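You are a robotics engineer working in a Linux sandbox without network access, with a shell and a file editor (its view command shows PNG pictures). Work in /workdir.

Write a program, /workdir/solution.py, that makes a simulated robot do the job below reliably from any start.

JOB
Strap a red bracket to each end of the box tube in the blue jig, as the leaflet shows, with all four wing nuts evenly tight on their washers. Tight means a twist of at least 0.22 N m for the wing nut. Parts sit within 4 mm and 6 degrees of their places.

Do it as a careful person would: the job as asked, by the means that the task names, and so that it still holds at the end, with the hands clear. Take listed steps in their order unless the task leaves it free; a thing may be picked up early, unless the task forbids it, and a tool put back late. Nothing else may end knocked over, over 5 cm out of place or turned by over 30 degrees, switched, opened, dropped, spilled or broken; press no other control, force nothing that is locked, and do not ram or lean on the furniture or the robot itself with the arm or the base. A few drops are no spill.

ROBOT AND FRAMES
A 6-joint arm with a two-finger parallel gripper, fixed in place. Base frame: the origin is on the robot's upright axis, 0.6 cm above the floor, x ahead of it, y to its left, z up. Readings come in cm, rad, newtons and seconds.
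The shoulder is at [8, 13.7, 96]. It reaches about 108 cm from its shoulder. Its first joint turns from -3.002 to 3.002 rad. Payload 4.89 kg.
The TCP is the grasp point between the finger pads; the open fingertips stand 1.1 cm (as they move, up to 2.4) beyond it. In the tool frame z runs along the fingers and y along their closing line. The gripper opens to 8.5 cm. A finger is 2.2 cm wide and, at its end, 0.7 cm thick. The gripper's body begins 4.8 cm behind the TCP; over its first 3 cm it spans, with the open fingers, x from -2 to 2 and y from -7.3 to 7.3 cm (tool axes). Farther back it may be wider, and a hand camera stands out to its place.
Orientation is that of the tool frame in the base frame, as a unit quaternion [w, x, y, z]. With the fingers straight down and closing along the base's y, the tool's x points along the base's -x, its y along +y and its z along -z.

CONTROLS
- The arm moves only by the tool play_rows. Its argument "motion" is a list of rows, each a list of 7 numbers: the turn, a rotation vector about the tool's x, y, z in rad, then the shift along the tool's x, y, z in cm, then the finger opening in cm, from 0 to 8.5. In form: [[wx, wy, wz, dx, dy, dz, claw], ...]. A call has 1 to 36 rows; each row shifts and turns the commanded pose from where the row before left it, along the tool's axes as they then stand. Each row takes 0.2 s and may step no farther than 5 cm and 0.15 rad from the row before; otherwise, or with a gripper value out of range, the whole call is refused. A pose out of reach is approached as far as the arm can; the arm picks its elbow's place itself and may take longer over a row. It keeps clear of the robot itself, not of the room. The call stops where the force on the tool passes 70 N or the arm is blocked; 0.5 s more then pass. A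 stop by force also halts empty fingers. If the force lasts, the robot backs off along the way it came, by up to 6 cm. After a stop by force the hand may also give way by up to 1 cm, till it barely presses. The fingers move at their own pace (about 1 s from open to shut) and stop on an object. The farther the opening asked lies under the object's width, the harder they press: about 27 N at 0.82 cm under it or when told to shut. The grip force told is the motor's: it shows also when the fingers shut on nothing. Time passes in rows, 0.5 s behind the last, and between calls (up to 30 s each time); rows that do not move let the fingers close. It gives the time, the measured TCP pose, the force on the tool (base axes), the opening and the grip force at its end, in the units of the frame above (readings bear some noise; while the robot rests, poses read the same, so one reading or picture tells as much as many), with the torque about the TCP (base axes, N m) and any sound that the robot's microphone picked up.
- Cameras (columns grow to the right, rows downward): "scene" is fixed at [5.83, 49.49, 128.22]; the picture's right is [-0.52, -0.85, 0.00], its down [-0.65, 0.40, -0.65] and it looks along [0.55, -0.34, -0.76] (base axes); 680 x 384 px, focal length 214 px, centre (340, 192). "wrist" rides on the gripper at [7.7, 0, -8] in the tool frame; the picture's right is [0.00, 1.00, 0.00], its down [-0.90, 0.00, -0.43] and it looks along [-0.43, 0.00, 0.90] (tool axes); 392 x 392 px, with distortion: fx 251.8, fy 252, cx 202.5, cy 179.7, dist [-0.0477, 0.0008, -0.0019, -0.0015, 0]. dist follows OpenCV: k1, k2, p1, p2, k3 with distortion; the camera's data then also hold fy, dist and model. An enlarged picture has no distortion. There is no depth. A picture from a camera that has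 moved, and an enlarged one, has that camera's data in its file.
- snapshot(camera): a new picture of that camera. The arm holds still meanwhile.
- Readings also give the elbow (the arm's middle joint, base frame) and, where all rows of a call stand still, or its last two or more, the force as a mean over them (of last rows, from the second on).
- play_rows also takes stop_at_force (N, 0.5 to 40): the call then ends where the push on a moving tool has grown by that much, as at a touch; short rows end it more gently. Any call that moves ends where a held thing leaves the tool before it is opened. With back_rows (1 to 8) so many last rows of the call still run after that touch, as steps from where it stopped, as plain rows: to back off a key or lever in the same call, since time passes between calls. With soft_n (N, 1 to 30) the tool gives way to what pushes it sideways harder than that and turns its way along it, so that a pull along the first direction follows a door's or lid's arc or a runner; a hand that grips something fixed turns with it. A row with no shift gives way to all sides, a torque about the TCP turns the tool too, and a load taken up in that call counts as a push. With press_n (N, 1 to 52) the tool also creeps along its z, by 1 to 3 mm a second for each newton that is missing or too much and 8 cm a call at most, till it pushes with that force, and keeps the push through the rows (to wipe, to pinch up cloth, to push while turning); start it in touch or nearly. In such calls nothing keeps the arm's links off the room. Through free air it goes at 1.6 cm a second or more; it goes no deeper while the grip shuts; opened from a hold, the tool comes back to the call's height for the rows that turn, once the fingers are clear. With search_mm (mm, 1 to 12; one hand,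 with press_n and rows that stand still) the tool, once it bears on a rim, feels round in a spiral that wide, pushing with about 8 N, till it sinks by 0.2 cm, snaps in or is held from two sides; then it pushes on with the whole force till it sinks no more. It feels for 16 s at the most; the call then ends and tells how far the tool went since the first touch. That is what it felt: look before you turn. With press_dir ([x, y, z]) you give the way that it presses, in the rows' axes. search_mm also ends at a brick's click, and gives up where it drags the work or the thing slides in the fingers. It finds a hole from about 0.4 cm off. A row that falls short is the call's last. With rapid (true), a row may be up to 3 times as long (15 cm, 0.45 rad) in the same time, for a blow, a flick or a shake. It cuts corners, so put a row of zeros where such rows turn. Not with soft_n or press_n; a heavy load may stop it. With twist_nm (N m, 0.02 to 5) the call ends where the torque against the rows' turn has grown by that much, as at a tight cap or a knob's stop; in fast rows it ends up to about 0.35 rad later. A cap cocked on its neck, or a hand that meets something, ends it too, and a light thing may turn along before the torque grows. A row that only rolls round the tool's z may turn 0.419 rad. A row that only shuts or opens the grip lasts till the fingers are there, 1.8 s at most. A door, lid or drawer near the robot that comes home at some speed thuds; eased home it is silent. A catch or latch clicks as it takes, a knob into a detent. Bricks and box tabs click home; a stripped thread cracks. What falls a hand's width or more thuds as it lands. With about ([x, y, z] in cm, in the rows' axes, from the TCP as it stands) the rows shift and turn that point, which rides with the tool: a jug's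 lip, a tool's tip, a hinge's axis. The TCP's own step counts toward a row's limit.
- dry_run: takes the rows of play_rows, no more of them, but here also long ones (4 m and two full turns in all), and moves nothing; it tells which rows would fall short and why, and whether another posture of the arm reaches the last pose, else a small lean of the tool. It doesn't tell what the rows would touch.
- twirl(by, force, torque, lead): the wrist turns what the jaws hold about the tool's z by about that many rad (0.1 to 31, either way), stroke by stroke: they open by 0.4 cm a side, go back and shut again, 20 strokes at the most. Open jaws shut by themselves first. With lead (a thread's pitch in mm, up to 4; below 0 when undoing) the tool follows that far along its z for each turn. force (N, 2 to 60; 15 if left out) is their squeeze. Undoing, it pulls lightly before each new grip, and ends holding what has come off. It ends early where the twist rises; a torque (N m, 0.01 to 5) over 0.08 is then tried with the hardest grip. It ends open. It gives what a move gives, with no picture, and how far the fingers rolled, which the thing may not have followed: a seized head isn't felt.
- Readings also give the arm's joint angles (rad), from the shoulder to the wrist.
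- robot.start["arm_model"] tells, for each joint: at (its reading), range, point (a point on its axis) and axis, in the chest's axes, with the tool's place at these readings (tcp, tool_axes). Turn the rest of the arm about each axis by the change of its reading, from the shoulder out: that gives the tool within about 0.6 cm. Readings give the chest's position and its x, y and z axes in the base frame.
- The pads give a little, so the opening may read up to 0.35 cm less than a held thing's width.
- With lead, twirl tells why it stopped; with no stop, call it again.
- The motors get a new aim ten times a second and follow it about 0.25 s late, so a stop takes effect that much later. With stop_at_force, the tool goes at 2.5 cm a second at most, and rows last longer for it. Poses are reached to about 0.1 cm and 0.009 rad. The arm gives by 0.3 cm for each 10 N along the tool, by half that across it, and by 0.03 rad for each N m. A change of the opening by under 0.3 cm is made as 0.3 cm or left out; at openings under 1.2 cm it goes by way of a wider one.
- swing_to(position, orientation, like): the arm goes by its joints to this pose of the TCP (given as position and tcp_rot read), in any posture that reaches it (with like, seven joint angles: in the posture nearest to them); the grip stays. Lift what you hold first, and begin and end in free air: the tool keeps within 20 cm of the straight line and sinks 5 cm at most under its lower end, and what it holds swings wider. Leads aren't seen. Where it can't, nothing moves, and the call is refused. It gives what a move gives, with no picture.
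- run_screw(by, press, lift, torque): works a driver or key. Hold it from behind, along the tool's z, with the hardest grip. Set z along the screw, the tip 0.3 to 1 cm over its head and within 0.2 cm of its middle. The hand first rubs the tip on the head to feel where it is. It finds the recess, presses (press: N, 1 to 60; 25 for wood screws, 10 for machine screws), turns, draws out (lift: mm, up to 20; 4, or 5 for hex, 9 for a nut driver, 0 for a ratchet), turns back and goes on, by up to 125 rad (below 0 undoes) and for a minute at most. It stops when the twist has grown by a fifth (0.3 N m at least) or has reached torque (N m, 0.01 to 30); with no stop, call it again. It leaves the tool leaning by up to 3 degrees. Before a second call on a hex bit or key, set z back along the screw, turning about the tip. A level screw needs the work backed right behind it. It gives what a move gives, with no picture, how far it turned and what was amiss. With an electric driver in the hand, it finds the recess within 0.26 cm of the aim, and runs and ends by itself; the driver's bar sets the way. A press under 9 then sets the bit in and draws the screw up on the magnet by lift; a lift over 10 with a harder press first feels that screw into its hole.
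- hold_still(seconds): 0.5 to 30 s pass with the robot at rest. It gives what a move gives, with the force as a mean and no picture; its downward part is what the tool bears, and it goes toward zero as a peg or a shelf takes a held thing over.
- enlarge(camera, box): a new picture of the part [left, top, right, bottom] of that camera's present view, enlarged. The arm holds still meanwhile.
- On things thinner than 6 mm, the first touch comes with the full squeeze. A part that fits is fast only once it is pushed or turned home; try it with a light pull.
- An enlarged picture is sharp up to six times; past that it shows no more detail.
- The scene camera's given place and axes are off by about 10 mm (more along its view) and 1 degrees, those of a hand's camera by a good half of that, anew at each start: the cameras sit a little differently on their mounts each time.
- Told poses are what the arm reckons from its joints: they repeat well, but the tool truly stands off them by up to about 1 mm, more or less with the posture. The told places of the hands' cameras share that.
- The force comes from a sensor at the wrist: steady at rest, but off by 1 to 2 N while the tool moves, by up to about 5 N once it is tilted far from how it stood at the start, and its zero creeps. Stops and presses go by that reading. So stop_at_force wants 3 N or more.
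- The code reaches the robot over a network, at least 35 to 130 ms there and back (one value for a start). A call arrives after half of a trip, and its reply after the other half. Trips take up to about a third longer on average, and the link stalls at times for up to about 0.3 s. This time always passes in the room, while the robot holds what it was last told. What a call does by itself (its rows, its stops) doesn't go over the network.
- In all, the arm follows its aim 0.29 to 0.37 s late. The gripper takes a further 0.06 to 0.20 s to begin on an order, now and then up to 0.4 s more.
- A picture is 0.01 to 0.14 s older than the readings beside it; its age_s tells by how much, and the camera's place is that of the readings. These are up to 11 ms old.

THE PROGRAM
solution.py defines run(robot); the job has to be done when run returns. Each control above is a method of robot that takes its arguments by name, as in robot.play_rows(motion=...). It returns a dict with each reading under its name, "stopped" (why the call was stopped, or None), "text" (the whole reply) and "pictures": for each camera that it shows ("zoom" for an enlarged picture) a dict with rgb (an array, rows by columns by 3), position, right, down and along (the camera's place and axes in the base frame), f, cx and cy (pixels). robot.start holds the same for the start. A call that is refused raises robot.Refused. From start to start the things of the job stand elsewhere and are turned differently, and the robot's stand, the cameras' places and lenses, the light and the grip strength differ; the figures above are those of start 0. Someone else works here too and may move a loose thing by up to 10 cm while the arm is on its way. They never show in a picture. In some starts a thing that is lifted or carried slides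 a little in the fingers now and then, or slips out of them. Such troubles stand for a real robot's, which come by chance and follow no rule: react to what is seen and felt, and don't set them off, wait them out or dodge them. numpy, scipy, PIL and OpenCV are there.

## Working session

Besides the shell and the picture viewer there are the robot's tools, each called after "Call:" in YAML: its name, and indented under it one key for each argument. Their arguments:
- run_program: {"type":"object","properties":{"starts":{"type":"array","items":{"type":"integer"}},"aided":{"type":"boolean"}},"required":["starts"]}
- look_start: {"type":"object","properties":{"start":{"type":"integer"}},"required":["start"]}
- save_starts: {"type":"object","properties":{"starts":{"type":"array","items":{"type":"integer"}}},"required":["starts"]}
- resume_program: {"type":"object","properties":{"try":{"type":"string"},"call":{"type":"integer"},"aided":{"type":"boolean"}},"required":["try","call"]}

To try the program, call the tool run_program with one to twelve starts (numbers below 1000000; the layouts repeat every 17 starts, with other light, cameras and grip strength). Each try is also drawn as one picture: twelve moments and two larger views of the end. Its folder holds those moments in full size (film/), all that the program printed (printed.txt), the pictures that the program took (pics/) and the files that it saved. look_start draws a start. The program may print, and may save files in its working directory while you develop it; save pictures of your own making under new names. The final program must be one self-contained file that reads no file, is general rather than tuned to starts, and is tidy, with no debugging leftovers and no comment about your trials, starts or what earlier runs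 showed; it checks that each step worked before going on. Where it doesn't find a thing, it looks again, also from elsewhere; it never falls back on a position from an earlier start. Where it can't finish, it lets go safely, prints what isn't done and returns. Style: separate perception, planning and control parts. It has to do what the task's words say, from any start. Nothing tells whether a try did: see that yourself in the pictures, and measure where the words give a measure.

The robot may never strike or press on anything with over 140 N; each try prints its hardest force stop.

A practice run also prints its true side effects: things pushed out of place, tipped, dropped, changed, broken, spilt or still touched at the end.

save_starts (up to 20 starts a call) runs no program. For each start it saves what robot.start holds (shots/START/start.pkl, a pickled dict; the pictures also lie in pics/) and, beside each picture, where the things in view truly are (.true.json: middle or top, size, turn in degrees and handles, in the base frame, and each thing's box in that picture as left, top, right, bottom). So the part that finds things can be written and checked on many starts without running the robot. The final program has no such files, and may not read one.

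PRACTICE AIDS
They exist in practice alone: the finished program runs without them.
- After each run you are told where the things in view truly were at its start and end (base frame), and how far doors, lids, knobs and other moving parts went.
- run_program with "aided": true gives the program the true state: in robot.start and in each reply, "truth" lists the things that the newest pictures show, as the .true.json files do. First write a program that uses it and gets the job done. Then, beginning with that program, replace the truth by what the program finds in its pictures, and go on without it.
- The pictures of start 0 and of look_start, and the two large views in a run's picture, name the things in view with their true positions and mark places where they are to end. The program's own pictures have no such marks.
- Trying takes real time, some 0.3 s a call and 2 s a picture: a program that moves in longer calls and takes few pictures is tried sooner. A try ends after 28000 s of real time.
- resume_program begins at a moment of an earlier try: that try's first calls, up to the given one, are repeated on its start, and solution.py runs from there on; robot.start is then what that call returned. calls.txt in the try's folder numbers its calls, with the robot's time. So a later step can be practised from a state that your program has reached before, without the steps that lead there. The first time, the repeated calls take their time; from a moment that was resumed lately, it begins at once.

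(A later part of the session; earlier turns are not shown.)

```bash
cd /workdir && cat src/i1_scout.py src/i2_handle.py src/i3_wrench.py
```

```text
class Pilot:
    """Takes the hand, and the thing it holds, about the workplace without touching anything."""

    def __init__(self, arm, world):
        self.arm, self.world = arm, world
        self.held, self.hold = None, None

    def space(self):
        world = self.world
        unknown = [] if world.surveyed else [World.UNSURVEYED.at(world.jig)]
        load = None if self.held is None else self.held.shape.boxes.at(self.hold)
        return Space(self.arm.kin, Boxes.join([world.obstacles(self.held), *unknown]), self.arm.opening, load)

    def travel(self, T):
        """Goes to a tool pose; tells if there was a clear way."""
        route = self.space().route(self.arm.aim, T, 4.5 if self.held is None else 3.0, self.world.bench + 7)
        if route is not None:
            self.arm.follow(route + route[-1:])
        return route is not None


class Scout:
    """Carries the camera to where it is needed, and keeps what is known of the workplace up to date."""

    STATIONS = ((-43, -5), (-43, 15), (-20, 15), (-20, -7), (3, -7), (3, 15), (25, 15), (25, -7))

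    def __init__(self, pilot, eye):
        self.pilot, self.eye, self.arm, self.world = pilot, eye, pilot.arm, pilot.world

    def view(self, target, distances, elevations, azimuths, suits=lambda eye: True):
        """Aims the camera at a point; angles are in degrees, azimuths against the jig's y. Tells if it could."""
        if self.arm.opening < 8 and Space(self.arm.kin, self.world.obstacles(), 8.5).clearance(self.arm.aim) > 0.5:
            self.arm.grip(8.5)
        ahead = azimuth(self.world.jig[:3, 1])
        poses = self.pilot.space().viewpoints(self.eye.mount, target, distances, np.radians(elevations),
                                              ahead + np.radians(azimuths), self.arm.aim)
        return any(suits((T @ self.eye.mount)[:3, 3]) and self.pilot.travel(T) for T in poses)

    def overviews(self, targets, distance, elevation, turn):
        """A whole picture of each of these points."""
        return [self.eye.take() for target in targets
                if any(self.view(target, distance + np.array([0, 6, 12]), elevation - np.array([0, 10, 20]), turn + np.array(sides))
                       for sides in ([0], [25, -25, 50, -50]))]

    def close_ups(self, thing, count, border, elevations=(62, 45)):
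        """Pictures of a thing from well separated sides that leave it in open view."""
        middle, pictures = thing.middle, []
        points = apply(thing.pose, thing.shape.points[::7])
        screens, distance = self.world.obstacles(thing)[1:], 14 + 1.5 * thing.shape.radius

        def suits(eye, apart, shown):
            return (all(angle_between(eye - middle, p.eye - middle) > rad(apart) for p in pictures)
                    and np.mean(screens.entry(eye, points) > 0.99) >= shown)

        for apart, shown in ((42, 0.9), (35, 0.7), (35, 0.4), (25, 0.0)):
            while len(pictures) < count and self.view(
                    middle, (distance, distance + 7), np.add(elevations, 0 if pictures else 9), range(-180, 180, 30),
                    lambda eye: suits(eye, apart, shown)):
                pictures.append(self.eye.frame(points, border))
        return pictures

    def get_bearings(self):
        """Finds out exactly where the jig is, how the camera sits on the hand, and what lies where."""
        world = self.world
        for picture in self.overviews([world.jig[:3, 3]], 36, 75, 0):
            world.jig = upright_jig(fit_jig(picture, [*blue_patches(picture), world.jig])[0])
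        ring = ((65, 0), (38, 0), (38, 80), (65, 130), (95, 90), (95, 0), (95, -90), (65, -130), (38, -80))
        of_jig = [self.eye.take() for elevation, turn in ring
                  if self.view(world.jig[:3, 3], (23, 27, 32), (elevation, 0.7 * elevation + 20), [turn])]
        for reach in ((1.6, 1.2, 0.8, 0.5), (0.8, 0.5), ()):
            self._calibrate(of_jig, reach, None)
        pictures = of_jig + self.overviews(self._stations(), 36, 78, 0) + self.overviews([apply(world.jig, (0, 24, 10))], 45, 38, 0)
        world.things.append(Thing(LEAFLET, find_leaflet(pictures, world)))
        for kind, count in STOCK.items():
            for T in itertools.islice(candidates(kind, pictures, world, False), count):
                world.things.append(Thing(kind, T))
        world.surveyed = True
        before = world.jig
        self._calibrate(of_jig, (), self._touch_plate())
        for thing in world.things:
            thing.pose = world.jig @ inv(before) @ thing.pose
        for thing in world.all(BATTEN_BOARD) + world.all(PEG_BOARD) + world.all(NUT):
            if not self.examine(thing, 0.85):
                world.things.remove(thing)

    def _stations(self):
        return apply(self.world.jig, [(x, y, 0) for x, y in self.STATIONS])

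    def _touch_plate(self):
        """The height of the jig's plate by a touch where it is bare, or None."""
        over = self.world.jig @ pose(frame_zx(-EZ, -EY), (0, 0, fingertip(0)))
        spots = [over @ pose(None, (x, y, 0)) for x in (0, -4, 4) for y in (0, -1.5, 1.5)]
        others = Boxes.join([thing.boxes for thing in self.world.things])
        self.arm.grip(0)
        for spot in sorted(spots, key=lambda T: -min(6.0, others.distance(T[:3, 3])[0]))[::3]:
            if self.pilot.travel(shifted(spot, 3 * EZ)):
                touched = self.arm.feel(shifted(spot, -0.8 * EZ), slow=1.6)
                height = self.arm.pose[2, 3] - fingertip(0)
                self.arm.line(shifted(spot, 7 * EZ))
                DEV("touch", height - self.world.jig[2, 3])  # DEV
                if touched and abs(height - self.world.jig[2, 3]) < 0.5:
                    return height
        return None

    def _calibrate(self, pictures, reach, height):
        fits = [(p, *fit(JIG, self.world.jig, [p], (*reach, 0.3, 0.2, 0.1))) for p in pictures]
        best = max((score for _, _, score in fits), default=0)
        sightings = [(p, T) for p, T, score in fits if score > max(0.25, 0.7 * best)]
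        if len(sightings) < 3:
            raise Setback("the jig could not be made out")
        self.eye.correction, self.world.jig = calibrate(sightings, height)
        DEV("calibrate", [round(s, 2) for _, _, s in fits], self.eye.correction[:3, 3], self.world.jig[:3, 3])  # DEV
        for picture in pictures:
            picture.camera = picture.told @ self.eye.correction

    def examine(self, thing, strictness=1.0):
        """Finds a thing's exact pose near where it is thought to be. Tells if it is there."""
        for _ in range(2):
            pictures = self.close_ups(thing, 3, 1.5)
            T, score = recognise(thing, pictures, self.world)
            DEV_fit("examine", thing, thing.pose if T is None else T, score, pictures, self.world)  # DEV
            if score < 0.7 * strictness * thing.kind.sure:
                return False
            shift, turn = thing.kind.miss(T, thing.pose)
            if shift > 0.4 or turn > 0.3:
                thing.misses.clear()
            thing.exact = score > strictness * thing.kind.sure
            if thing.exact or not thing.fitted:
                thing.pose = T
            if shift < 1.3:
                break
        return thing.exact

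    def search(self, kind, near=None, rounds=4):
        """Looks for such a thing that is not among the known ones: round a place, then all over. None if in vain."""
        looks = [(self._stations(), 34, 80, [0], 1.0), (self._stations(), 28, 62, [60, -60], 0.85),
                 (self._stations(), 27, 85, [20, 160], 0.75)]
        if near is not None:
            looks.insert(0, ([near], 28, 72, [0, 90, -90], 0.9))
        for targets, distance, elevation, turns, strictness in looks[:rounds]:
            pictures = [picture for turn in turns for picture in self.overviews(targets, distance, elevation, turn)]
            for T in itertools.islice(candidates(kind, pictures, self.world, True), 3):
                thing = Thing(kind, T)
                self.world.things.append(thing)
                if self.examine(thing, strictness):
                    return thing
                self.world.things.remove(thing)
        return None

    def locate(self, thing):
        """The thing, or one like it, with its own pose and those of the loose parts beside it known exactly."""
        if not thing.exact and not self.examine(thing):
            self.world.things.remove(thing)
            kind, thing = thing.kind, self.search(thing.kind, thing.middle, 2)
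            if thing is None:
                raise Setback(f"a {kind.name} is not where it was")
        for other in self.world.parts_near(thing.boxes, 2.5):
            if not (other.exact or other.fitted or self.examine(other, 0.85)):
                self.world.things.remove(other)
                self.search(other.kind, other.middle, 1)
        return thing


class Handler:
    """Picks things up and puts them down."""

    # Sideways offsets with which a part is offered to its seat, one after the other.
    OFFERS = [np.zeros(3)] + [0.13 * heading(k * math.pi / 3) for k in (0, 3, 1, 4, 2, 5)]

    def __init__(self, pilot, eye):
        self.pilot, self.eye, self.arm, self.world = pilot, eye, pilot.arm, pilot.world
        self.last = None        # the thing taken last
        self.origin = None      # the tool's pose as it took that thing
        self.width = 0.0        # the fingers' opening on that thing

    def _opening_for(self, tool, width, thing):
        """How far the fingers may open around a thing without meeting anything else."""
        others = self.world.obstacles(thing)[1:]
        least = min(0.2, finger_boxes(width + Grasps.PLAY).at(tool).clearance(others) - 0.01)
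        return next(min(8.5, width + play) for play in (1.8, 1.4, 1.0, 0.75, Grasps.PLAY)
                    if finger_boxes(width + play).at(tool).clearance(others) > least)

    def _standoff(self, tool, opening, length=5.0):
        """A pose from which the open hand can go straight to the tool pose."""
        space = Space(self.arm.kin, self.world.obstacles(), opening)
        least = min(0.2, space.clearance(tool) - 0.03)
        up = unit(EZ - tool[:3, 1] * tool[2, 1])
        for share in (0.0, 0.3, 0.6):
            way = unit(share * up - (1 - share) * tool[:3, 2])
            if all(space.clearance(shifted(tool, d * way)) > least for d in np.arange(0.5, length + 0.1, 0.5)):
                return shifted(tool, length * way)
        return shifted(tool, length * up)

    def pick(self, thing, hop, exactly):
        """Takes a thing and lifts it. With exactly, it has to sit in the fingers as planned."""
        arm, tool = self.arm, thing.pose @ hop.grasp
        opening = self._opening_for(tool, hop.width, thing)
        thing.misses.append(tool)
        if not self.pilot.travel(self._standoff(tool, opening)):
            arm.grip(opening)
            if not self.pilot.travel(self._standoff(tool, opening)):
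                raise Setback(f"no clear way to the {thing.kind.name}")
        self.world.disturb(thing.boxes, 0.6)
        if len(thing.misses) == 1 and not self._still_there(thing):
            raise Setback(f"the {thing.kind.name} has been moved")
        arm.grip(opening)
        tool = self._reach_round(thing, tool, hop.width)
        arm.grip(hop.width - 0.7 if thing.kind.round else 0)
        DEV("gripped", arm.opening, "of", hop.width, arm.squeeze, "F", arm.force, "off", (inv(tool) @ arm.pose)[:3, 3])  # DEV
        if arm.opening < arm.claw + 0.12 or (exactly and abs(arm.opening - hop.width + 0.03) > 0.16):
            arm.grip(opening)
            raise Setback(f"the fingers did not get the {thing.kind.name}")
        off = (inv(tool) @ arm.pose)[:3, 3] * (1, 0, 1)
        self.pilot.held, self.pilot.hold = thing, shifted(inv(hop.grasp), -off)
        self.last, self.origin, self.width = thing, arm.pose, arm.opening
        if arm.feel(shifted(arm.aim, 1.4 * EZ), 25, 0.0):
            raise Setback(f"the {thing.kind.name} is caught on something")
        arm.line(shifted(arm.aim, 2.6 * EZ), 1.5)
        self.check_hold(exactly)

    def _still_there(self, thing):
        picture, screens = self.eye.frame(apply(thing.pose, thing.shape.corners)), self.world.obstacles(thing)[1:]
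        T, score = fit(thing.shape, thing.pose, [picture], NEAR, FLAT, screens)
        DEV_fit("last look", thing, T, score, [picture], self.world)  # DEV
        hidden = picture.edges(thing.shape, thing.pose, screens)[1].sum() < 20
        return hidden or (score > 0.7 * thing.kind.sure and thing.kind.miss(T, thing.pose)[0] < 0.3)

    def _reach_round(self, thing, tool, width):
        """Brings the open fingers round a thing; if it lies low, they feel for the floor. Gives the pose taken."""
        arm = self.arm
        floor = self.world.floor(thing.middle, thing)
        if finger_boxes(width).at(tool).lowest() - floor < 0.2:
            height = finger_boxes(arm.claw).at(tool).lowest() - floor
            touched = arm.feel(shifted(tool, 0.3 * EZ), slow=0.1) or arm.feel(shifted(tool, -(height + 0.3) * EZ), 3.0, 1.0)
            short = (arm.pose[2, 3] - tool[2, 3] + height) * touched
            DEV("touch floor", touched, short, "height", height)  # DEV
            if short < 0.2 or short < height + 0.1:
                tool = shifted(tool, short * (short < 0.2) * EZ)
                arm.line(tool)
                return tool
        elif not arm.feel(tool) or gap(arm.pose, tool)[0] < 0.15:
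            return tool
        raise Setback(f"the fingers met something on their way round the {thing.kind.name}")

    def holding(self):
        return self.arm.opening > max(self.arm.claw + 0.12, 0.3 * self.width)

    def check_hold(self, exactly):
        """Looks how the held thing sits in the fingers; it may have slid or swung."""
        thing, arm = self.pilot.held, self.arm
        if not self.holding():
            raise Setback(f"the {thing.kind.name} slipped out of the fingers")
        picture = self.eye.frame(apply(arm.pose @ self.pilot.hold, thing.shape.corners), 0.9)
        pinch = picture.tool @ pose(None, EZ * (fingertip(arm.opening) - 0.4))
        thing.pose = picture.tool @ self.pilot.hold
        slides = ([(0, 0, 0)] + [(s * turn, 0, 0) for turn in (0.08, 0.2, 0.4) for s in (1, -1)]
                  + [(0, *(far * heading(k * math.pi / 3))[:2]) for far in (0.4, 0.8) for k in range(6)])
        fits = [fit(thing.shape, pinch @ pose(rot(EY * turn), (x, 0, z)) @ inv(pinch) @ thing.pose, [picture], NEAR,
                    (0.03, 0.1, 0.03, 0.15, 0.03, 0.1), about=pinch) for turn, x, z in slides]
        T, score = max(fits, key=lambda found: found[1] + 0.03 * (found is fits[0]))
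        DEV_fit(f"in hand (first {fits[0][1]:.2f})", thing, T, score, [picture], self.world, pinch)  # DEV
        if score > 0.9 * thing.kind.sure:
            thing.pose, self.pilot.hold = T, inv(picture.tool) @ T
        elif exactly:
            raise Setback(f"the {thing.kind.name} does not sit in the fingers as it should")

    def bring(self, target, height, exactly):
        """Carries the held thing to that height over a target pose."""
        pilot, over = self.pilot, shifted(target, height * EZ)
        tool = over @ inv(pilot.hold)
        if not any(pilot.travel(shifted(tool, above * EZ)) for above in (0, 2, 4)):
            raise Setback(f"no clear way for the {pilot.held.kind.name}")
        for _ in range(3):
            self.check_hold(exactly)
            tool = over @ inv(pilot.hold)
            if pilot.space().clearance(tool) < 0.1:
                if exactly:
                    raise Setback(f"the {pilot.held.kind.name} has swung too far in the fingers")
                return
            shift, turn = gap(self.arm.aim, tool)
            self.arm.settle(tool)
            if shift < 0.5 and turn < 0.06:
                break

    def lower(self, target, force, beyond, slow):
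        """Lowers the held thing until it bears on something; gives its height over the target then."""
        self.arm.feel(shifted(target, -beyond * EZ) @ inv(self.pilot.hold), force, slow)
        height = (self.arm.pose @ self.pilot.hold)[2, 3] - target[2, 3]
        DEV("height", height, "lateral", ((self.arm.pose @ self.pilot.hold)[:3, 3] - target[:3, 3]) @ self.world.jig[:3, :2], "F", self.arm.force, self.arm.torque, self.arm.opening)  # DEV
        if not self.holding():
            raise Setback(f"the {self.pilot.held.kind.name} was pushed out of the fingers")
        return height

    def lay(self, target):
        """Puts the held thing down in the open."""
        self.bring(target, 2.5, False)
        self.arm.feel(shifted(self.arm.aim, -4 * EZ), 4.0, 2.3)
        self.pilot.held.misses.clear()
        self.release()

    def insert(self, target, seat):
        """Lowers the held thing into its seat and lets go."""
        self.bring(target, seat.entry, True)
        for k, offset in enumerate(self.OFFERS):
            if k:
                self.arm.line(shifted(self.arm.aim, 0.5 * EZ))
                self.check_hold(True)
                self.arm.settle(shifted(target, offset + (seat.entry - 0.8) * EZ) @ inv(self.pilot.hold))
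            if self.lower(shifted(target, offset), seat.push, seat.drop + 0.3 + Arm.GIVE * seat.push, seat.entry) < 0.22:
                return self.release()
        raise Setback(f"the {seat.name} would not go into its place")

    def release(self):
        """Lets go and draws the hand back."""
        thing, arm = self.pilot.held, self.arm
        thing.pose, self.pilot.held = arm.pose @ self.pilot.hold, None
        self.world.disturb(thing.boxes, 0.4)
        arm.grip(self._opening_for(arm.pose, arm.opening + 0.1, thing))
        self.withdraw()

    def withdraw(self):
        self.arm.line(self._standoff(self.arm.pose, self.arm.opening), 1.5)

    def recover(self):
        """After a setback: puts back what the hand holds, notes what it has lost, and gets it clear."""
        arm, pilot, thing = self.arm, self.pilot, self.pilot.held
        arm.rest(1.0)
        arm.aim = arm.pose
        self.world.disturb(hand_boxes(arm.opening).at(arm.pose), 1.5)
        if thing is not None and self.holding():
            if gap(arm.pose, self.origin)[0] > 2:
                arm.line(shifted(arm.aim, 2 * EZ), 1.0)
                pilot.travel(shifted(self.origin, 3 * EZ))
            arm.feel(shifted(arm.aim, EZ * (self.world.bench - arm.aim[2, 3])), 5.0, 50)
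            self.release()
        elif thing is not None:
            T, pilot.held = arm.pose @ pilot.hold, None
            middle = apply(T, thing.shape.middle)
            thing.pose = thing.shape.resting(T[:3, :3], middle, self.world.floor(middle, thing))
            self.world.disturb(thing.boxes, 6.0)
        if pilot.space().clearance(arm.aim) < 1:
            self.withdraw()


class Wrench:
    """Threads wing nuts on and tightens them, with the fingers on the hub between the wings."""

    WIDE = 5.2      # an opening that clears the wings
    ROLL = 2.9      # how far the wrist is rolled either way

    def __init__(self, handler, scout):
        self.handler, self.scout, self.pilot = handler, scout, handler.pilot
        self.arm, self.world = handler.arm, handler.world

    def _roll(self, tool):
        return self.arm.kin.inverse(tool, strict=False)[5]

    def start(self, tip, seat):
        """Sets the held nut on the tip of a bolt and turns it, pressing lightly, until its thread has caught."""
        arm, pilot, nut = self.arm, self.pilot, self.pilot.held
        tip = turned(tip, EZ * (self._roll(tip @ inv(pilot.hold)) + self.ROLL - 0.1))
        for offset in self.handler.OFFERS:
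            self.handler.bring(shifted(tip, offset), seat.entry, True)
            height = self.handler.lower(shifted(tip, offset), seat.push, 0.5, 1.0)
            if abs(height) < 0.3:
                centre = (arm.pose @ pilot.hold)[:3, 3]
                arm.play([turned(arm.aim, -EZ * 0.145 * k, centre) for k in range(1, 37)], press_n=5, twist_nm=0.15)
                sunk = centre[2] - (arm.pose @ pilot.hold)[2, 3]
                DEV("first stroke: sunk", sunk, "h", (arm.pose @ pilot.hold)[2, 3] - self.world.jig[2, 3], "F", arm.force, arm.torque, "roll", self._roll(arm.pose))  # DEV
                if sunk > 0.06 and not arm.stopped:
                    T = arm.pose @ pilot.hold
                    nut.pose = pose(frame_zx(EZ, T[:3, 0]), tip[:3, 3] - sunk * EZ)
                    nut.fitted, pilot.held = True, None
                    arm.grip(self.WIDE)
                    return
            arm.line(shifted(arm.aim, 1.0 * EZ), 0.5)
        raise Setback(f"the {seat.name} did not catch its thread")

    def _grasp(self, nut):
        """Shuts the fingers on a nut's hub, with the wrist rolled back as far as the wings allow."""
        arm = self.arm
        place = nut.pose[:3, 3] + EZ * (0.35 + fingertip(HUB))
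        tool = min((pose(frame_zx(-EZ, s * nut.pose[:3, 0]), place) for s in (1, -1)),
                   key=lambda T: (self._roll(T) + self.ROLL) % (2 * math.pi))
        if gap(arm.pose, tool)[0] < 1:
            back = self._roll(arm.aim) - self._roll(tool)
            arm.play([tool @ pose(rot(EZ * back * (1 - s))) for s in eased(abs(back) / 0.4)] + [tool])
        else:
            self.leave()
            if not self.pilot.travel(shifted(tool, 3 * EZ)) or arm.feel(tool, 6.0, 0.0):
                raise Setback("the fingers did not get round a wing nut")
        arm.grip(0)
        DEV("hub", arm.opening, "F", arm.force, arm.torque, "off", (inv(tool) @ arm.pose)[:3, 3], "roll", self._roll(arm.pose))  # DEV
        if abs(arm.opening - HUB) > 0.25:
            arm.grip(self.WIDE)
            raise Setback("a wing nut is not on its bolt as it should be")

    def _turn(self, nut, angle, step, **options):
        """Turns the nut in the fingers clockwise; gives how far it went."""
        arm = self.arm
        before, count = self._roll(arm.pose), math.ceil(abs(angle) / step)
        arm.play([arm.aim @ pose(rot(EZ * angle * k / count)) for k in (*range(1, count + 1), count, count)], **options)
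        done = self._roll(arm.pose) - before
        nut.pose = shifted(turned(nut.pose, -EZ * done), -EZ * LEAD * done)
        DEV("turned", done, "h", nut.pose[2, 3] - self.world.jig[2, 3], "F", arm.force, arm.torque, arm.opening)  # DEV
        return done

    def run(self, nut, height):
        """Runs a nut down to this height over the jig's plate. Tells if it got snug before."""
        while (angle := (nut.pose[2, 3] - self.world.jig[2, 3] - height) / LEAD) > 0.1:
            self._grasp(nut)
            self._turn(nut, min(angle, self.ROLL - self._roll(self.arm.aim)), 0.2, twist_nm=0.12)
            snug = bool(self.arm.stopped)
            self.arm.grip(self.WIDE)
            if snug:
                return True
        return False

    def leave(self):
        """Lifts the open fingers off whatever nut they are round."""
        if self.pilot.space().clearance(self.arm.aim) < 1:
            self.arm.line(shifted(self.arm.aim, 3.5 * EZ), 1.5)
```

```bash
cd /workdir && cat src/j_job.py dev/devhooks.py dev/truthw.py dev/full.py dev/resume.py dev/mkstate.py dev/show.py dev/lib.py
```

```text
# ======================================================================
# The job
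# ======================================================================

def sight_jig(arm, eye):
    """The jig's rough pose from the fixed camera or, failing that, from the hand's as the hand turns on the spot."""
    def pictures():
        yield Picture(arm.robot.start["pictures"]["scene"])
        for turn in (0, 1.3, -2.6):
            arm.line(turned(arm.aim, EZ * turn))
            yield eye.take()

    for picture in pictures():
        T, score = fit_jig(picture, blue_patches(picture))
        if score > 0.3:
            return upright_jig(T)
    raise Setback("the blue jig was not found")


class Job:
    TRIES = 12      # picks, good and bad, that may be spent on one part

    def __init__(self, robot, seats):
        self.seats, self.troubles = seats, (Setback, robot.Refused)
        self.arm = Arm(robot)
        eye = Eye(self.arm)
        self.world = World(sight_jig(self.arm, eye))
        self.pilot, self.planner = Pilot(self.arm, self.world), Planner(self.arm.kin, self.world)
        self.scout, self.handler = Scout(self.pilot, eye), Handler(self.pilot, eye)
        self.wrench = Wrench(self.handler, self.scout)

    def persist(self, step, tries):
        """Repeats a step, clearing up after setbacks, until it tells that it is done. Tells if it came to that."""
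        for _ in range(tries):
            DEV_state(self)  # DEV
            try:
                if step():
                    return True
            except self.troubles as trouble:
                print(f"Setback: {trouble}.")
                DEV("SETBACK", trouble)  # DEV
                self.handler.recover()
        return False

    def fetch(self, kind, near):
        """A loose part of this kind, looked at closely: the one last handled, or else that nearest to a point."""
        loose = self.world.loose(kind) or [self.scout.search(kind)]
        if loose[0] is None:
            raise Lost(f"no loose {kind.name} was found")
        return self.scout.locate(min(loose, key=lambda thing: (thing is not self.handler.last, norm(thing.middle - near))))

    def shift(self, thing, hop):
        """Takes a thing to a halt in the open; by a rough grasp if there is no proper one."""
        if hop is None or len(thing.misses) > 2:
            hop = self.planner.rough_hop(thing) or hop
        if hop is None:
            thing.exact = False
            raise Setback(f"there is no way to get hold of the {thing.kind.name}")
        self.handler.pick(thing, hop, False)
        self.handler.lay(hop.target)

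    def clear_nut(self, passed):
        """A step towards having no loose nut on the jig, next to it or among the straps. Tells if none is left."""
        world = self.world
        zone = Boxes.join([JIG.boxes.at(world.jig).grown(2.5), *(strap.boxes for strap in world.loose(STRAP))])
        nuts = [thing for thing in world.parts_near(zone, 2.5) if thing.kind is NUT and passed.count(thing) < 4]
        if not nuts:
            return True
        nut = self.scout.locate(min(nuts, key=passed.count))
        passed.append(nut)
        if nut in world.parts_near(zone, 2.5):
            reserved = [spot for strap in world.loose(STRAP)[:1] for spot in self.planner.free_spots(strap, 1)]
            self.shift(nut, self.planner.hop_to_stand(nut, reserved))
        return False

    def is_filled(self, seat):
        part = seat.part
        if part and part.kind is not NUT and not part.exact:
            if not (self.scout.examine(part, 0.8) and seat.takes(part, self.world)):
                part.fitted, part.exact, seat.part = False, False, None
        return seat.part is not None

    def next_seat(self):
        """The first seat that lacks its part. Parts that later ones hold in place are not checked again."""
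        reached = max((seat.stage for seat in self.seats if seat.part), default=0)
        return next((seat for seat in self.seats if seat.stage >= reached and not self.is_filled(seat)), None)

    def fill(self, seat):
        """A step towards having a part in this seat. Tells if it is there."""
        world, planner = self.world, self.planner
        if seat.stage > 2 and not seat.strap(world).exact:
            self.scout.examine(seat.strap(world), 0.8)
        thing = self.fetch(seat.kind, seat.aim(world)[:3, 3])
        if thing.kind is NUT or not seat.takes(thing, world):
            if thing.kind is NUT:
                hop = planner.next_hop(thing, seat.goals(world), [])
            else:
                hop = (planner.next_hop(thing, seat.goals(world), planner.free_spots(thing, 3))
                       or planner.next_hop(thing, seat.goals(world), planner.free_spots(thing, 8)))
            if hop is None or not hop.last or len(thing.misses) > 3:
                self.shift(thing, planner.hop_to_stand(thing) if thing.kind is NUT else None if hop and hop.last else hop)
                return False
            self.handler.pick(thing, hop, True)
            if thing.kind is not NUT:
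                self.handler.insert(hop.target, seat)
                return False
            self.wrench.start(hop.target, seat)
        seat.part, thing.fitted = thing, True
        if thing.kind is NUT:
            self.wrench.run(thing, 6.9)
            self.wrench.leave()
        return True

    def do(self):
        if not self.world.surveyed:  # DEV
            self.scout.get_bearings()
        passed = []
        if not any(seat.part for seat in self.seats):  # DEV
            self.persist(lambda: self.clear_nut(passed), self.TRIES)
        for _ in range(len(self.seats) + 5):
            seat = self.next_seat()
            if seat is None:
                break
            DEV("=====", seat.name, self.arm.reply["time_s"])  # DEV
            if not self.persist(lambda: self.fill(seat), self.TRIES):
                raise Lost(f"the {seat.name} could not be put in place")
        DEV_state(self)  # DEV


class Lost(Exception):
    pass


import pickle,time,traceback
DEVLOG={'pics':[],'events':[]}
np.set_printoptions(precision=3,suppress=True,linewidth=170)
DEVTXT=[]; DEVT0=time.time()
def DEV_picture(p,eye):
    p.id=len(DEVLOG['pics'])
    DEVLOG['pics'].append(dict(png=cv2.imencode('.png',p.rgb)[1],told=p.told,camera=p.camera,f=p.f,centre=p.centre,tool=p.tool,opening=eye.arm.opening,t=eye.arm.reply['time_s']))
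def DEV(*a):
    DEVTXT.append(f"[{len(DEVLOG['pics'])-1}|{DEVLOG.get('calls',0)}] "+' '.join(f'{x:.3f}' if isinstance(x,(float,np.floating)) else str(x) for x in a))
def DEV_event(name,**k): DEVLOG['events'].append(dict(name=name,pic=len(DEVLOG['pics'])-1,**k))
class DEV_Robot:
    def __init__(s,r): s._r=r; s.start=r.start; s.Refused=r.Refused; DEVLOG['calls']=0; DEVLOG['truth']={}
    def __getattr__(s,n):
        def f(**k):
            r=getattr(s._r,n)(**k); DEVLOG['calls']+=1
            if 'truth' in r: DEVLOG['truth'][len(DEVLOG['pics'])]=r['truth']
            extra=[l for l in r['text'].split('\n') if l.split(':')[0] not in ('time_s','position','tcp_rot','wrist_force','torque','opening','finger_force','joint angles','elbow','chest position','chest axes','taken','mean force') and not l.startswith('joints allow') and 'times; it has' not in l and 'changed by as much as was asked' not in l]
            if extra: DEV('   >>',n,' / '.join(extra)[:400])
            return r
        return f
def DEV_run(body,robot):
    try: body(DEV_Robot(robot))
    except Exception: DEV(traceback.format_exc()); print(traceback.format_exc()[-600:])
    DEV('real',time.time()-DEVT0,'cpu',time.process_time())
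    pickle.dump(DEVLOG,open('log.pkl','wb')); open('log.txt','w').write('\n'.join(DEVTXT)+'\n')

DEV_NAMES={'strap':'black bolt strap','tube':'box tube','bracket':'red angle bracket','washer':'large washer'}
def DEV_fit(tag,thing,T,score,pictures,world,frame=None):
    F=world.jig if frame is None else frame; c=thing.shape.middle if frame is None else apply(inv(thing.pose),frame[:3,3])
    mid=apply(T,thing.shape.middle); tr=''
    if DEVLOG['truth']:
        cand=[t for t in DEVLOG['truth'][max(DEVLOG['truth'])] if t['name']==DEV_NAMES.get(thing.kind.name,thing.kind.name)]
        if cand:
            t=min(cand,key=lambda t:norm(t['centre']-mid)); tr=f"| truth-fit {((t['centre']-mid)@F[:3,:3]).round(2)} tilt {t['tilt']}"
    DEV(tag,thing.kind.name,f'{score:.2f} at',apply(inv(world.jig),mid).round(2),f'tilt {math.degrees(angle_between(T[:3,2],EZ)):.1f} moved',((apply(T,c)-apply(thing.pose,c))@F[:3,:3]).round(2),np.degrees(rotvec(T[:3,:3]@thing.pose[:3,:3].T)@F[:3,:3]).round(1),tr)
    DEV_event('fit',tag=tag,kind=thing.kind.name,T=T,score=score,pics=[p.id for p in pictures],world=[(t.kind.name,t.pose) for t in world.things if t is not thing],jig=world.jig,prior=thing.pose)

def DEV_state(job):
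    W=job.world
    DEV_event('state',call=DEVLOG['calls']+DEVLOG.get('base',0),D=job.scout.eye.correction,jig=W.jig,world=[(t.kind.name,t.pose) for t in W.things],flags=[(t.exact,t.fitted,list(t.misses)) for t in W.things],
              seats=[W.things.index(s.part) if s.part else None for s in job.seats],claw=job.arm.claw,aim=job.arm.aim)
    DEV('state',sum(e['name']=='state' for e in DEVLOG['events'])-1,'t',job.arm.reply['time_s'],'real',round(time.time()-DEVT0),'cpu',round(time.process_time()))
def truth_world(things,J):
    """world from truth; nuts get only a rough place"""
    W=World(J); z=W.bench
    for t in things:
        c=np.array(t['centre']); R=rot(EZ*rad(t['yaw'])); n=t['name']
        if n=='box tube': W.things.append(Thing(TUBE,pose(R,[*c[:2],z+3])))
        if n=='peg board': W.things.append(Thing(PEG_BOARD,pose(R,[*c[:2],z])))
        if n=='batten board': W.things.append(Thing(BATTEN_BOARD,pose(R,[*c[:2],z])))
        if n=='leaflet': W.things.append(Thing(LEAFLET,pose(R,[*c[:2],z])@pose(None,(0,-6.05,0))))
        if n=='large washer': W.things.append(Thing(WASHER,pose(J[:3,:3],[*c[:2],z+2.3])))
        if n=='red angle bracket': W.things.append(Thing(BRACKET,BRACKET.shape.resting(rot(HALF_TURN)@R,c,z+1.9)))
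        if n=='black bolt strap': W.things.append(Thing(STRAP,STRAP.shape.resting(R@rot(EX*rad(-92)),c,z)))
    for t in things:
        c=np.array(t['centre'])
        if t['name']=='wing nut': W.things.append(Thing(NUT,NUT.shape.resting(rot(EZ*rad(t['yaw']))@rot(EX*rad(t['tilt'])),c,W.floor(c+.2*EZ))))
    return W
def uniq(things):
    out=[]
    for t in things:
        if not any(u['name']==t['name'] and norm(np.subtract(u['centre'],t['centre']))<1 for u in out): out.append(t)
    return out
def body(robot): Job(robot,leaflet_seats()).do()
def run(robot): DEV_run(body,robot)
def DEV_resume(robot):
    global sight_jig
    sight_jig=lambda a,e: DEVSTATE['jig']
    DEVLOG['base']=DEVSTATE['call']
    job=Job(robot,leaflet_seats()); job.scout.eye.correction=DEVSTATE['D']; W=job.world; W.surveyed=True
    job.arm.claw=DEVSTATE['claw']; job.arm.aim=DEVSTATE['aim']
    K={k.name:k for k in list(globals().values()) if isinstance(k,Kind)}
    W.things=[Thing(K[n],T) for n,T in DEVSTATE['world']]
    for t,(e,f,m) in zip(W.things,DEVSTATE['flags']): t.exact,t.fitted,t.misses=e,f,m
    for s,k in zip(job.seats,DEVSTATE['seats']): s.part=None if k is None else W.things[k]
    return job
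def body(robot): DEV_resume(robot).do()
def run(robot): DEV_run(body,robot)
import pickle,sys,base64,glob
L=pickle.load(open(sorted(glob.glob(f'/workdir/runs/*{sys.argv[1]}/log.pkl'))[-1],'rb'))
S=[e for e in L['events'] if e['name']=='state'][int(sys.argv[2]) if len(sys.argv)>2 else -1]
print({k:S[k] for k in ('call','tag') if k in S})
open('/workdir/dev/state.py','w').write('import base64\nDEVSTATE=pickle.loads(base64.b64decode(%r))\n'%base64.b64encode(pickle.dumps(S)))
exec(open('/workdir/dev/lib.py').read())
# show.py run scale ncols ids...   (a-b ranges)
L=load(sys.argv[1]); sc=float(sys.argv[2]); ids=[]
for a in sys.argv[4:]: ids+=list(range(int(a.split('-')[0]),int(a.split('-')[-1])+1))
ims=[]
for i in ids:
    if i>=len(L['pics']): break
    ev=[e for e in L['events'] if e['name']=='fit' and i in e['pics']][-2:]
    ims.append(draw(mkpic(L['pics'][i]),[(KINDS[e['kind']].shape,e['T']) for e in ev],sc,label=f"{i} "+' '.join(f"{e['tag']} {e['score']:.2f}" for e in ev)))
sheet(ims,int(sys.argv[3]))
import pickle,sys,glob,time
for _f in sorted(glob.glob('/workdir/src/*.py')): exec(compile(open(_f).read(),_f,'exec'))
np.set_printoptions(precision=3,suppress=True,linewidth=170)
def draw(pic,items,sc=2,screens=None,label=None):
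    im=cv2.resize(pic.rgb[:,:,::-1],None,fx=sc,fy=sc,interpolation=cv2.INTER_CUBIC if sc>=1 else cv2.INTER_AREA)
    for k,(sh,T) in enumerate(items):
        i,w,uv,n=pic.edges(sh,T,screens)
        for p,m in zip((uv+.5)*sc-.5,n):
            t=np.array([m[1],-m[0]])*1.0
            cv2.line(im,tuple(((p-t)*16).round().astype(int)),tuple(((p+t)*16).round().astype(int)),[(0,255,255),(255,0,255),(0,255,0),(255,255,0)][k%4],1,cv2.LINE_AA,4)
    if label: cv2.putText(im,label,(4,14),0,0.45,(0,0,0),3); cv2.putText(im,label,(4,14),0,0.45,(255,255,255),1)
    return im
def sheet(ims,n,out='/workdir/v/a.png'):
    H=max(i.shape[0] for i in ims);W=max(i.shape[1] for i in ims)
    ims=[np.pad(i,((0,H-i.shape[0]),(0,W-i.shape[1]),(0,0))) for i in ims]
    while len(ims)%n: ims.append(ims[0]*0)
    cv2.imwrite(out,np.vstack([np.hstack(ims[i:i+n]) for i in range(0,len(ims),n)]))
def measure(build,P,obs,reach=(0.3,0.2,0.15,0.1,0.07,0.05,0.05),fixed=(),prior=0.15):
    """obs: list of [picture,T]; each picture has its own free pose. Fits the parameters in P."""
    from scipy.spatial import cKDTree
    keys=[k for k in P if k not in fixed]; P=dict(P)
    for r in reach:
        sh=build(**P); D=[]
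        feat=lambda s:np.hstack([s.points,(s.side1+s.side2)*2,np.abs(s.tangents)])
        for k in keys:
            s2=build(**{**P,k:P[k]+1e-3}); d,j=cKDTree(feat(s2)).query(feat(sh))
            dd=s2.points[j]-sh.points; dd-=sh.tangents*(dd*sh.tangents).sum(1)[:,None]; dd/=1e-3; dd[np.linalg.norm(dd,axis=1)>5]=0; D.append(dd)
        D=np.array(D); n=len(keys); N=n+6*len(obs); Js=[];ms=[];ws=[]
        for k,(pic,T) in enumerate(obs):
            i,w,uv,nr=pic.edges(sh,T); mid=apply(T,sh.middle); px=max(2,r*pic.pixels_per_cm(mid))
            m,ds=find_edges(pic,uv,nr,px); pts=apply(T,sh.points[i]); g=edge_gradient(pic,pts,nr)
            J=np.zeros((len(i),N)); J[:,:n]=np.einsum('kpi,pi->pk',D[:,i],g@T[:3,:3]); J[:,n+6*k:n+6*k+3]=np.cross(pts-mid,g); J[:,n+6*k+3:n+6*k+6]=g
            Js.append(J/px);ms.append(m/px);ws.append(w*ds)
        J,m,w0=map(np.concatenate,(Js,ms,ws)); x=np.zeros(N)
        for wd in (1,.6,.4,.3):
            w=w0/(1+((m-J@x)/wd)**2)**2; x=np.linalg.solve(J.T@(J*w[:,None])+np.diag([prior**-2*.3]*n+[1]*(N-n)),J.T@(w*m))
        for k,v in zip(keys,x): P[k]+=v
        for k,o in enumerate(obs): o[1]=shifted(turned(o[1],x[n+6*k:n+6*k+3],apply(o[1],sh.middle)),x[n+6*k+3:n+6*k+6])
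    print({k:round(float(v),3) for k,v in P.items()}); return P
def logpic(e,D=np.eye(4)):
    t,r,p=e; pic=Picture(p,D); w,x,y,z=r['tcp_rot']; pic.tool=pose(Rotation.from_quat([x,y,z,w]).as_matrix(),r['position']); pic.r=r
    pic.hand=Boxes.join([finger_boxes(r['opening']),knuckle_boxes(r['opening'])]).grown(.2).at(pic.tool); return pic
D3=pose(rot([-0.006,-0.007,0.002]),[0.105,-0.352,0.916])
def mkpic(e,D=None):
    rgb=cv2.imdecode(e['png'],1); t=e['told']
    p=Picture(dict(rgb=rgb,along=t[:3,2],right=t[:3,0],position=t[:3,3],f=e['f'],cx=e['centre'][0]+.5,cy=e['centre'][1]+.5))
    p.camera=e['camera'] if D is None else t@D; p.tool=e['tool']; o=e['opening']; p.opening=o
    p.hand=Boxes.join([finger_boxes(o).grown(0.08), knuckle_boxes(o).grown(0.1)]).at(p.tool); return p
def survey_log(s):
    f=[g for k in ('009','010','011') for g in glob.glob(f'/workdir/runs/{k}_start{s}/log.pkl')][0]; L=pickle.load(open(f,'rb'))
    c=[e for e in L['events'] if e['name']=='cal'][0]; L['J'],L['D'],L['mount']=c['J'],c['D'],c['mount']
    L['things']=list({(t['name'],tuple(t['centre'])):t for v in L['truth'].values() for t in v}.values())
    L['P']=[mkpic(e,c['D']) for e in L['pics']]; return L
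def DEV(*a): print(*a)
exec(open('/workdir/dev/truthw.py').read())
KINDS={k.name:k for k in list(globals().values()) if isinstance(k,Kind)}
def load(run):
    return pickle.load(open(sorted(glob.glob(f'/workdir/runs/*{run}/log.pkl'))[-1],'rb'))
def ev_world(e):
    W=World(e['jig']); W.things=[Thing(KINDS[n],T) for n,T in e['world']]; return W
DEV_NAMES={'strap':'black bolt strap','tube':'box tube','bracket':'red angle bracket','washer':'large washer'}
```

```bash
cd /workdir && ls runs | tail -8 && grep -n "state\|=====\|SETBACK" runs/022_start5/log.txt | tail -40 && tail -5 runs/022_start5/calls.txt && head -c 1500 runs/022_start5/printed.txt
```

```text
017_start7
018_start7
019_start7
020_start7
021_start7
022_start5
022_start7
022_start8
194:[159|542] state 16 t 1111.100 real 1016 cpu 357
204:[168|570] state 17 t 1159.200 real 1049 cpu 359
206:[171|577] ===== left bracket 1168.000
207:[171|577] state 18 t 1168.000 real 1054 cpu 359
217:[181|610] state 19 t 1212.700 real 1087 cpu 361
220:[187|623] ===== right bracket 1229.900
221:[187|623] state 20 t 1229.900 real 1098 cpu 361
229:[196|645] SETBACK the bracket has swung too far in the fingers
230:[196|652] state 21 t 1284.600 real 1140 cpu 363
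233:[202|665] ===== left rear washer 1300.100
234:[202|665] state 22 t 1300.100 real 1150 cpu 364
239:[206|677] SETBACK the fingers did not get the washer
240:[206|679] state 23 t 1326.200 real 1166 cpu 365
244:[209|691] SETBACK the fingers did not get the washer
245:[209|693] state 24 t 1351.100 real 1181 cpu 366
253:[217|720] state 25 t 1396.200 real 1218 cpu 367
256:[223|733] ===== left front washer 1410.600
257:[223|733] state 26 t 1410.600 real 1226 cpu 368
264:[226|748] state 27 t 1441.300 real 1256 cpu 369
267:[232|761] ===== right rear washer 1460.100
268:[232|761] state 28 t 1460.100 real 1267 cpu 369
276:[238|782] state 29 t 1501.600 real 1304 cpu 370
279:[244|795] ===== right front washer 1519.400
280:[244|795] state 30 t 1519.400 real 1314 cpu 371
288:[250|818] state 31 t 1561.500 real 1358 cpu 372
291:[256|831] ===== left rear wing nut 1576.900
292:[256|831] state 32 t 1576.900 real 1368 cpu 373
313:[262|876] ===== left front wing nut 1686.400
314:[262|876] state 33 t 1686.400 real 1567 cpu 374
322:[268|901] state 34 t 1734.800 real 1609 cpu 381
330:[274|926] state 35 t 1778.300 real 1647 cpu 389
340:[282|958] state 36 t 1830.800 real 1694 cpu 397
348:[288|983] state 37 t 1877.500 real 1736 cpu 405
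356:[294|1010] state 38 t 1923.800 real 1776 cpu 413
364:[300|1037] state 39 t 1969.600 real 1813 cpu 420
374:[308|1066] state 40 t 2019.700 real 1855 cpu 428
382:[314|1091] state 41 t 2067.200 real 1895 cpu 436
391:[321|1120] state 42 t 2117.800 real 1941 cpu 443
400:[327|1145] state 43 t 2162.800 real 1976 cpu 451
408:[333|1170] state 44 t 2205.700 real 2007 cpu 459
1191 2240.8 s play_rows
1192 2244.7 s play_rows
1193 2245.8 s play_rows
1194 2247.3 s play_rows
1195 2248.9 s play_rows
Setback: the wing nut slipped out of the fingers.
Setback: no clear way for the strap.
Setback: no clear way for the strap.
Setback: no clear way for the strap.
Setback: no clear way for the strap.
Setback: no clear way for the strap.
Setback: no clear way for the strap.
Setback: the bracket has swung too far in the fingers.
Setback: the fingers did not get the washer.
Setback: the fingers did not get the washer.
Traceback (most recent call last):
  File "solution.py", line 2108, in DEV_run
    try: body(DEV_Robot(robot))
         ~~~~^^^^^^^^^^^^^^^^^^
  File "solution.py", line 2150, in body
    def body(robot): Job(robot,leaflet_seats()).do()
                     ~~~~~~~~~~~~~~~~~~~~~~~~~~~~~^^
  File "solution.py", line 2079, in do
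    raise Lost(f"the {seat.name} could not be put in place")
<run_path>.Lost: the left front wing nut could not be put in place
```

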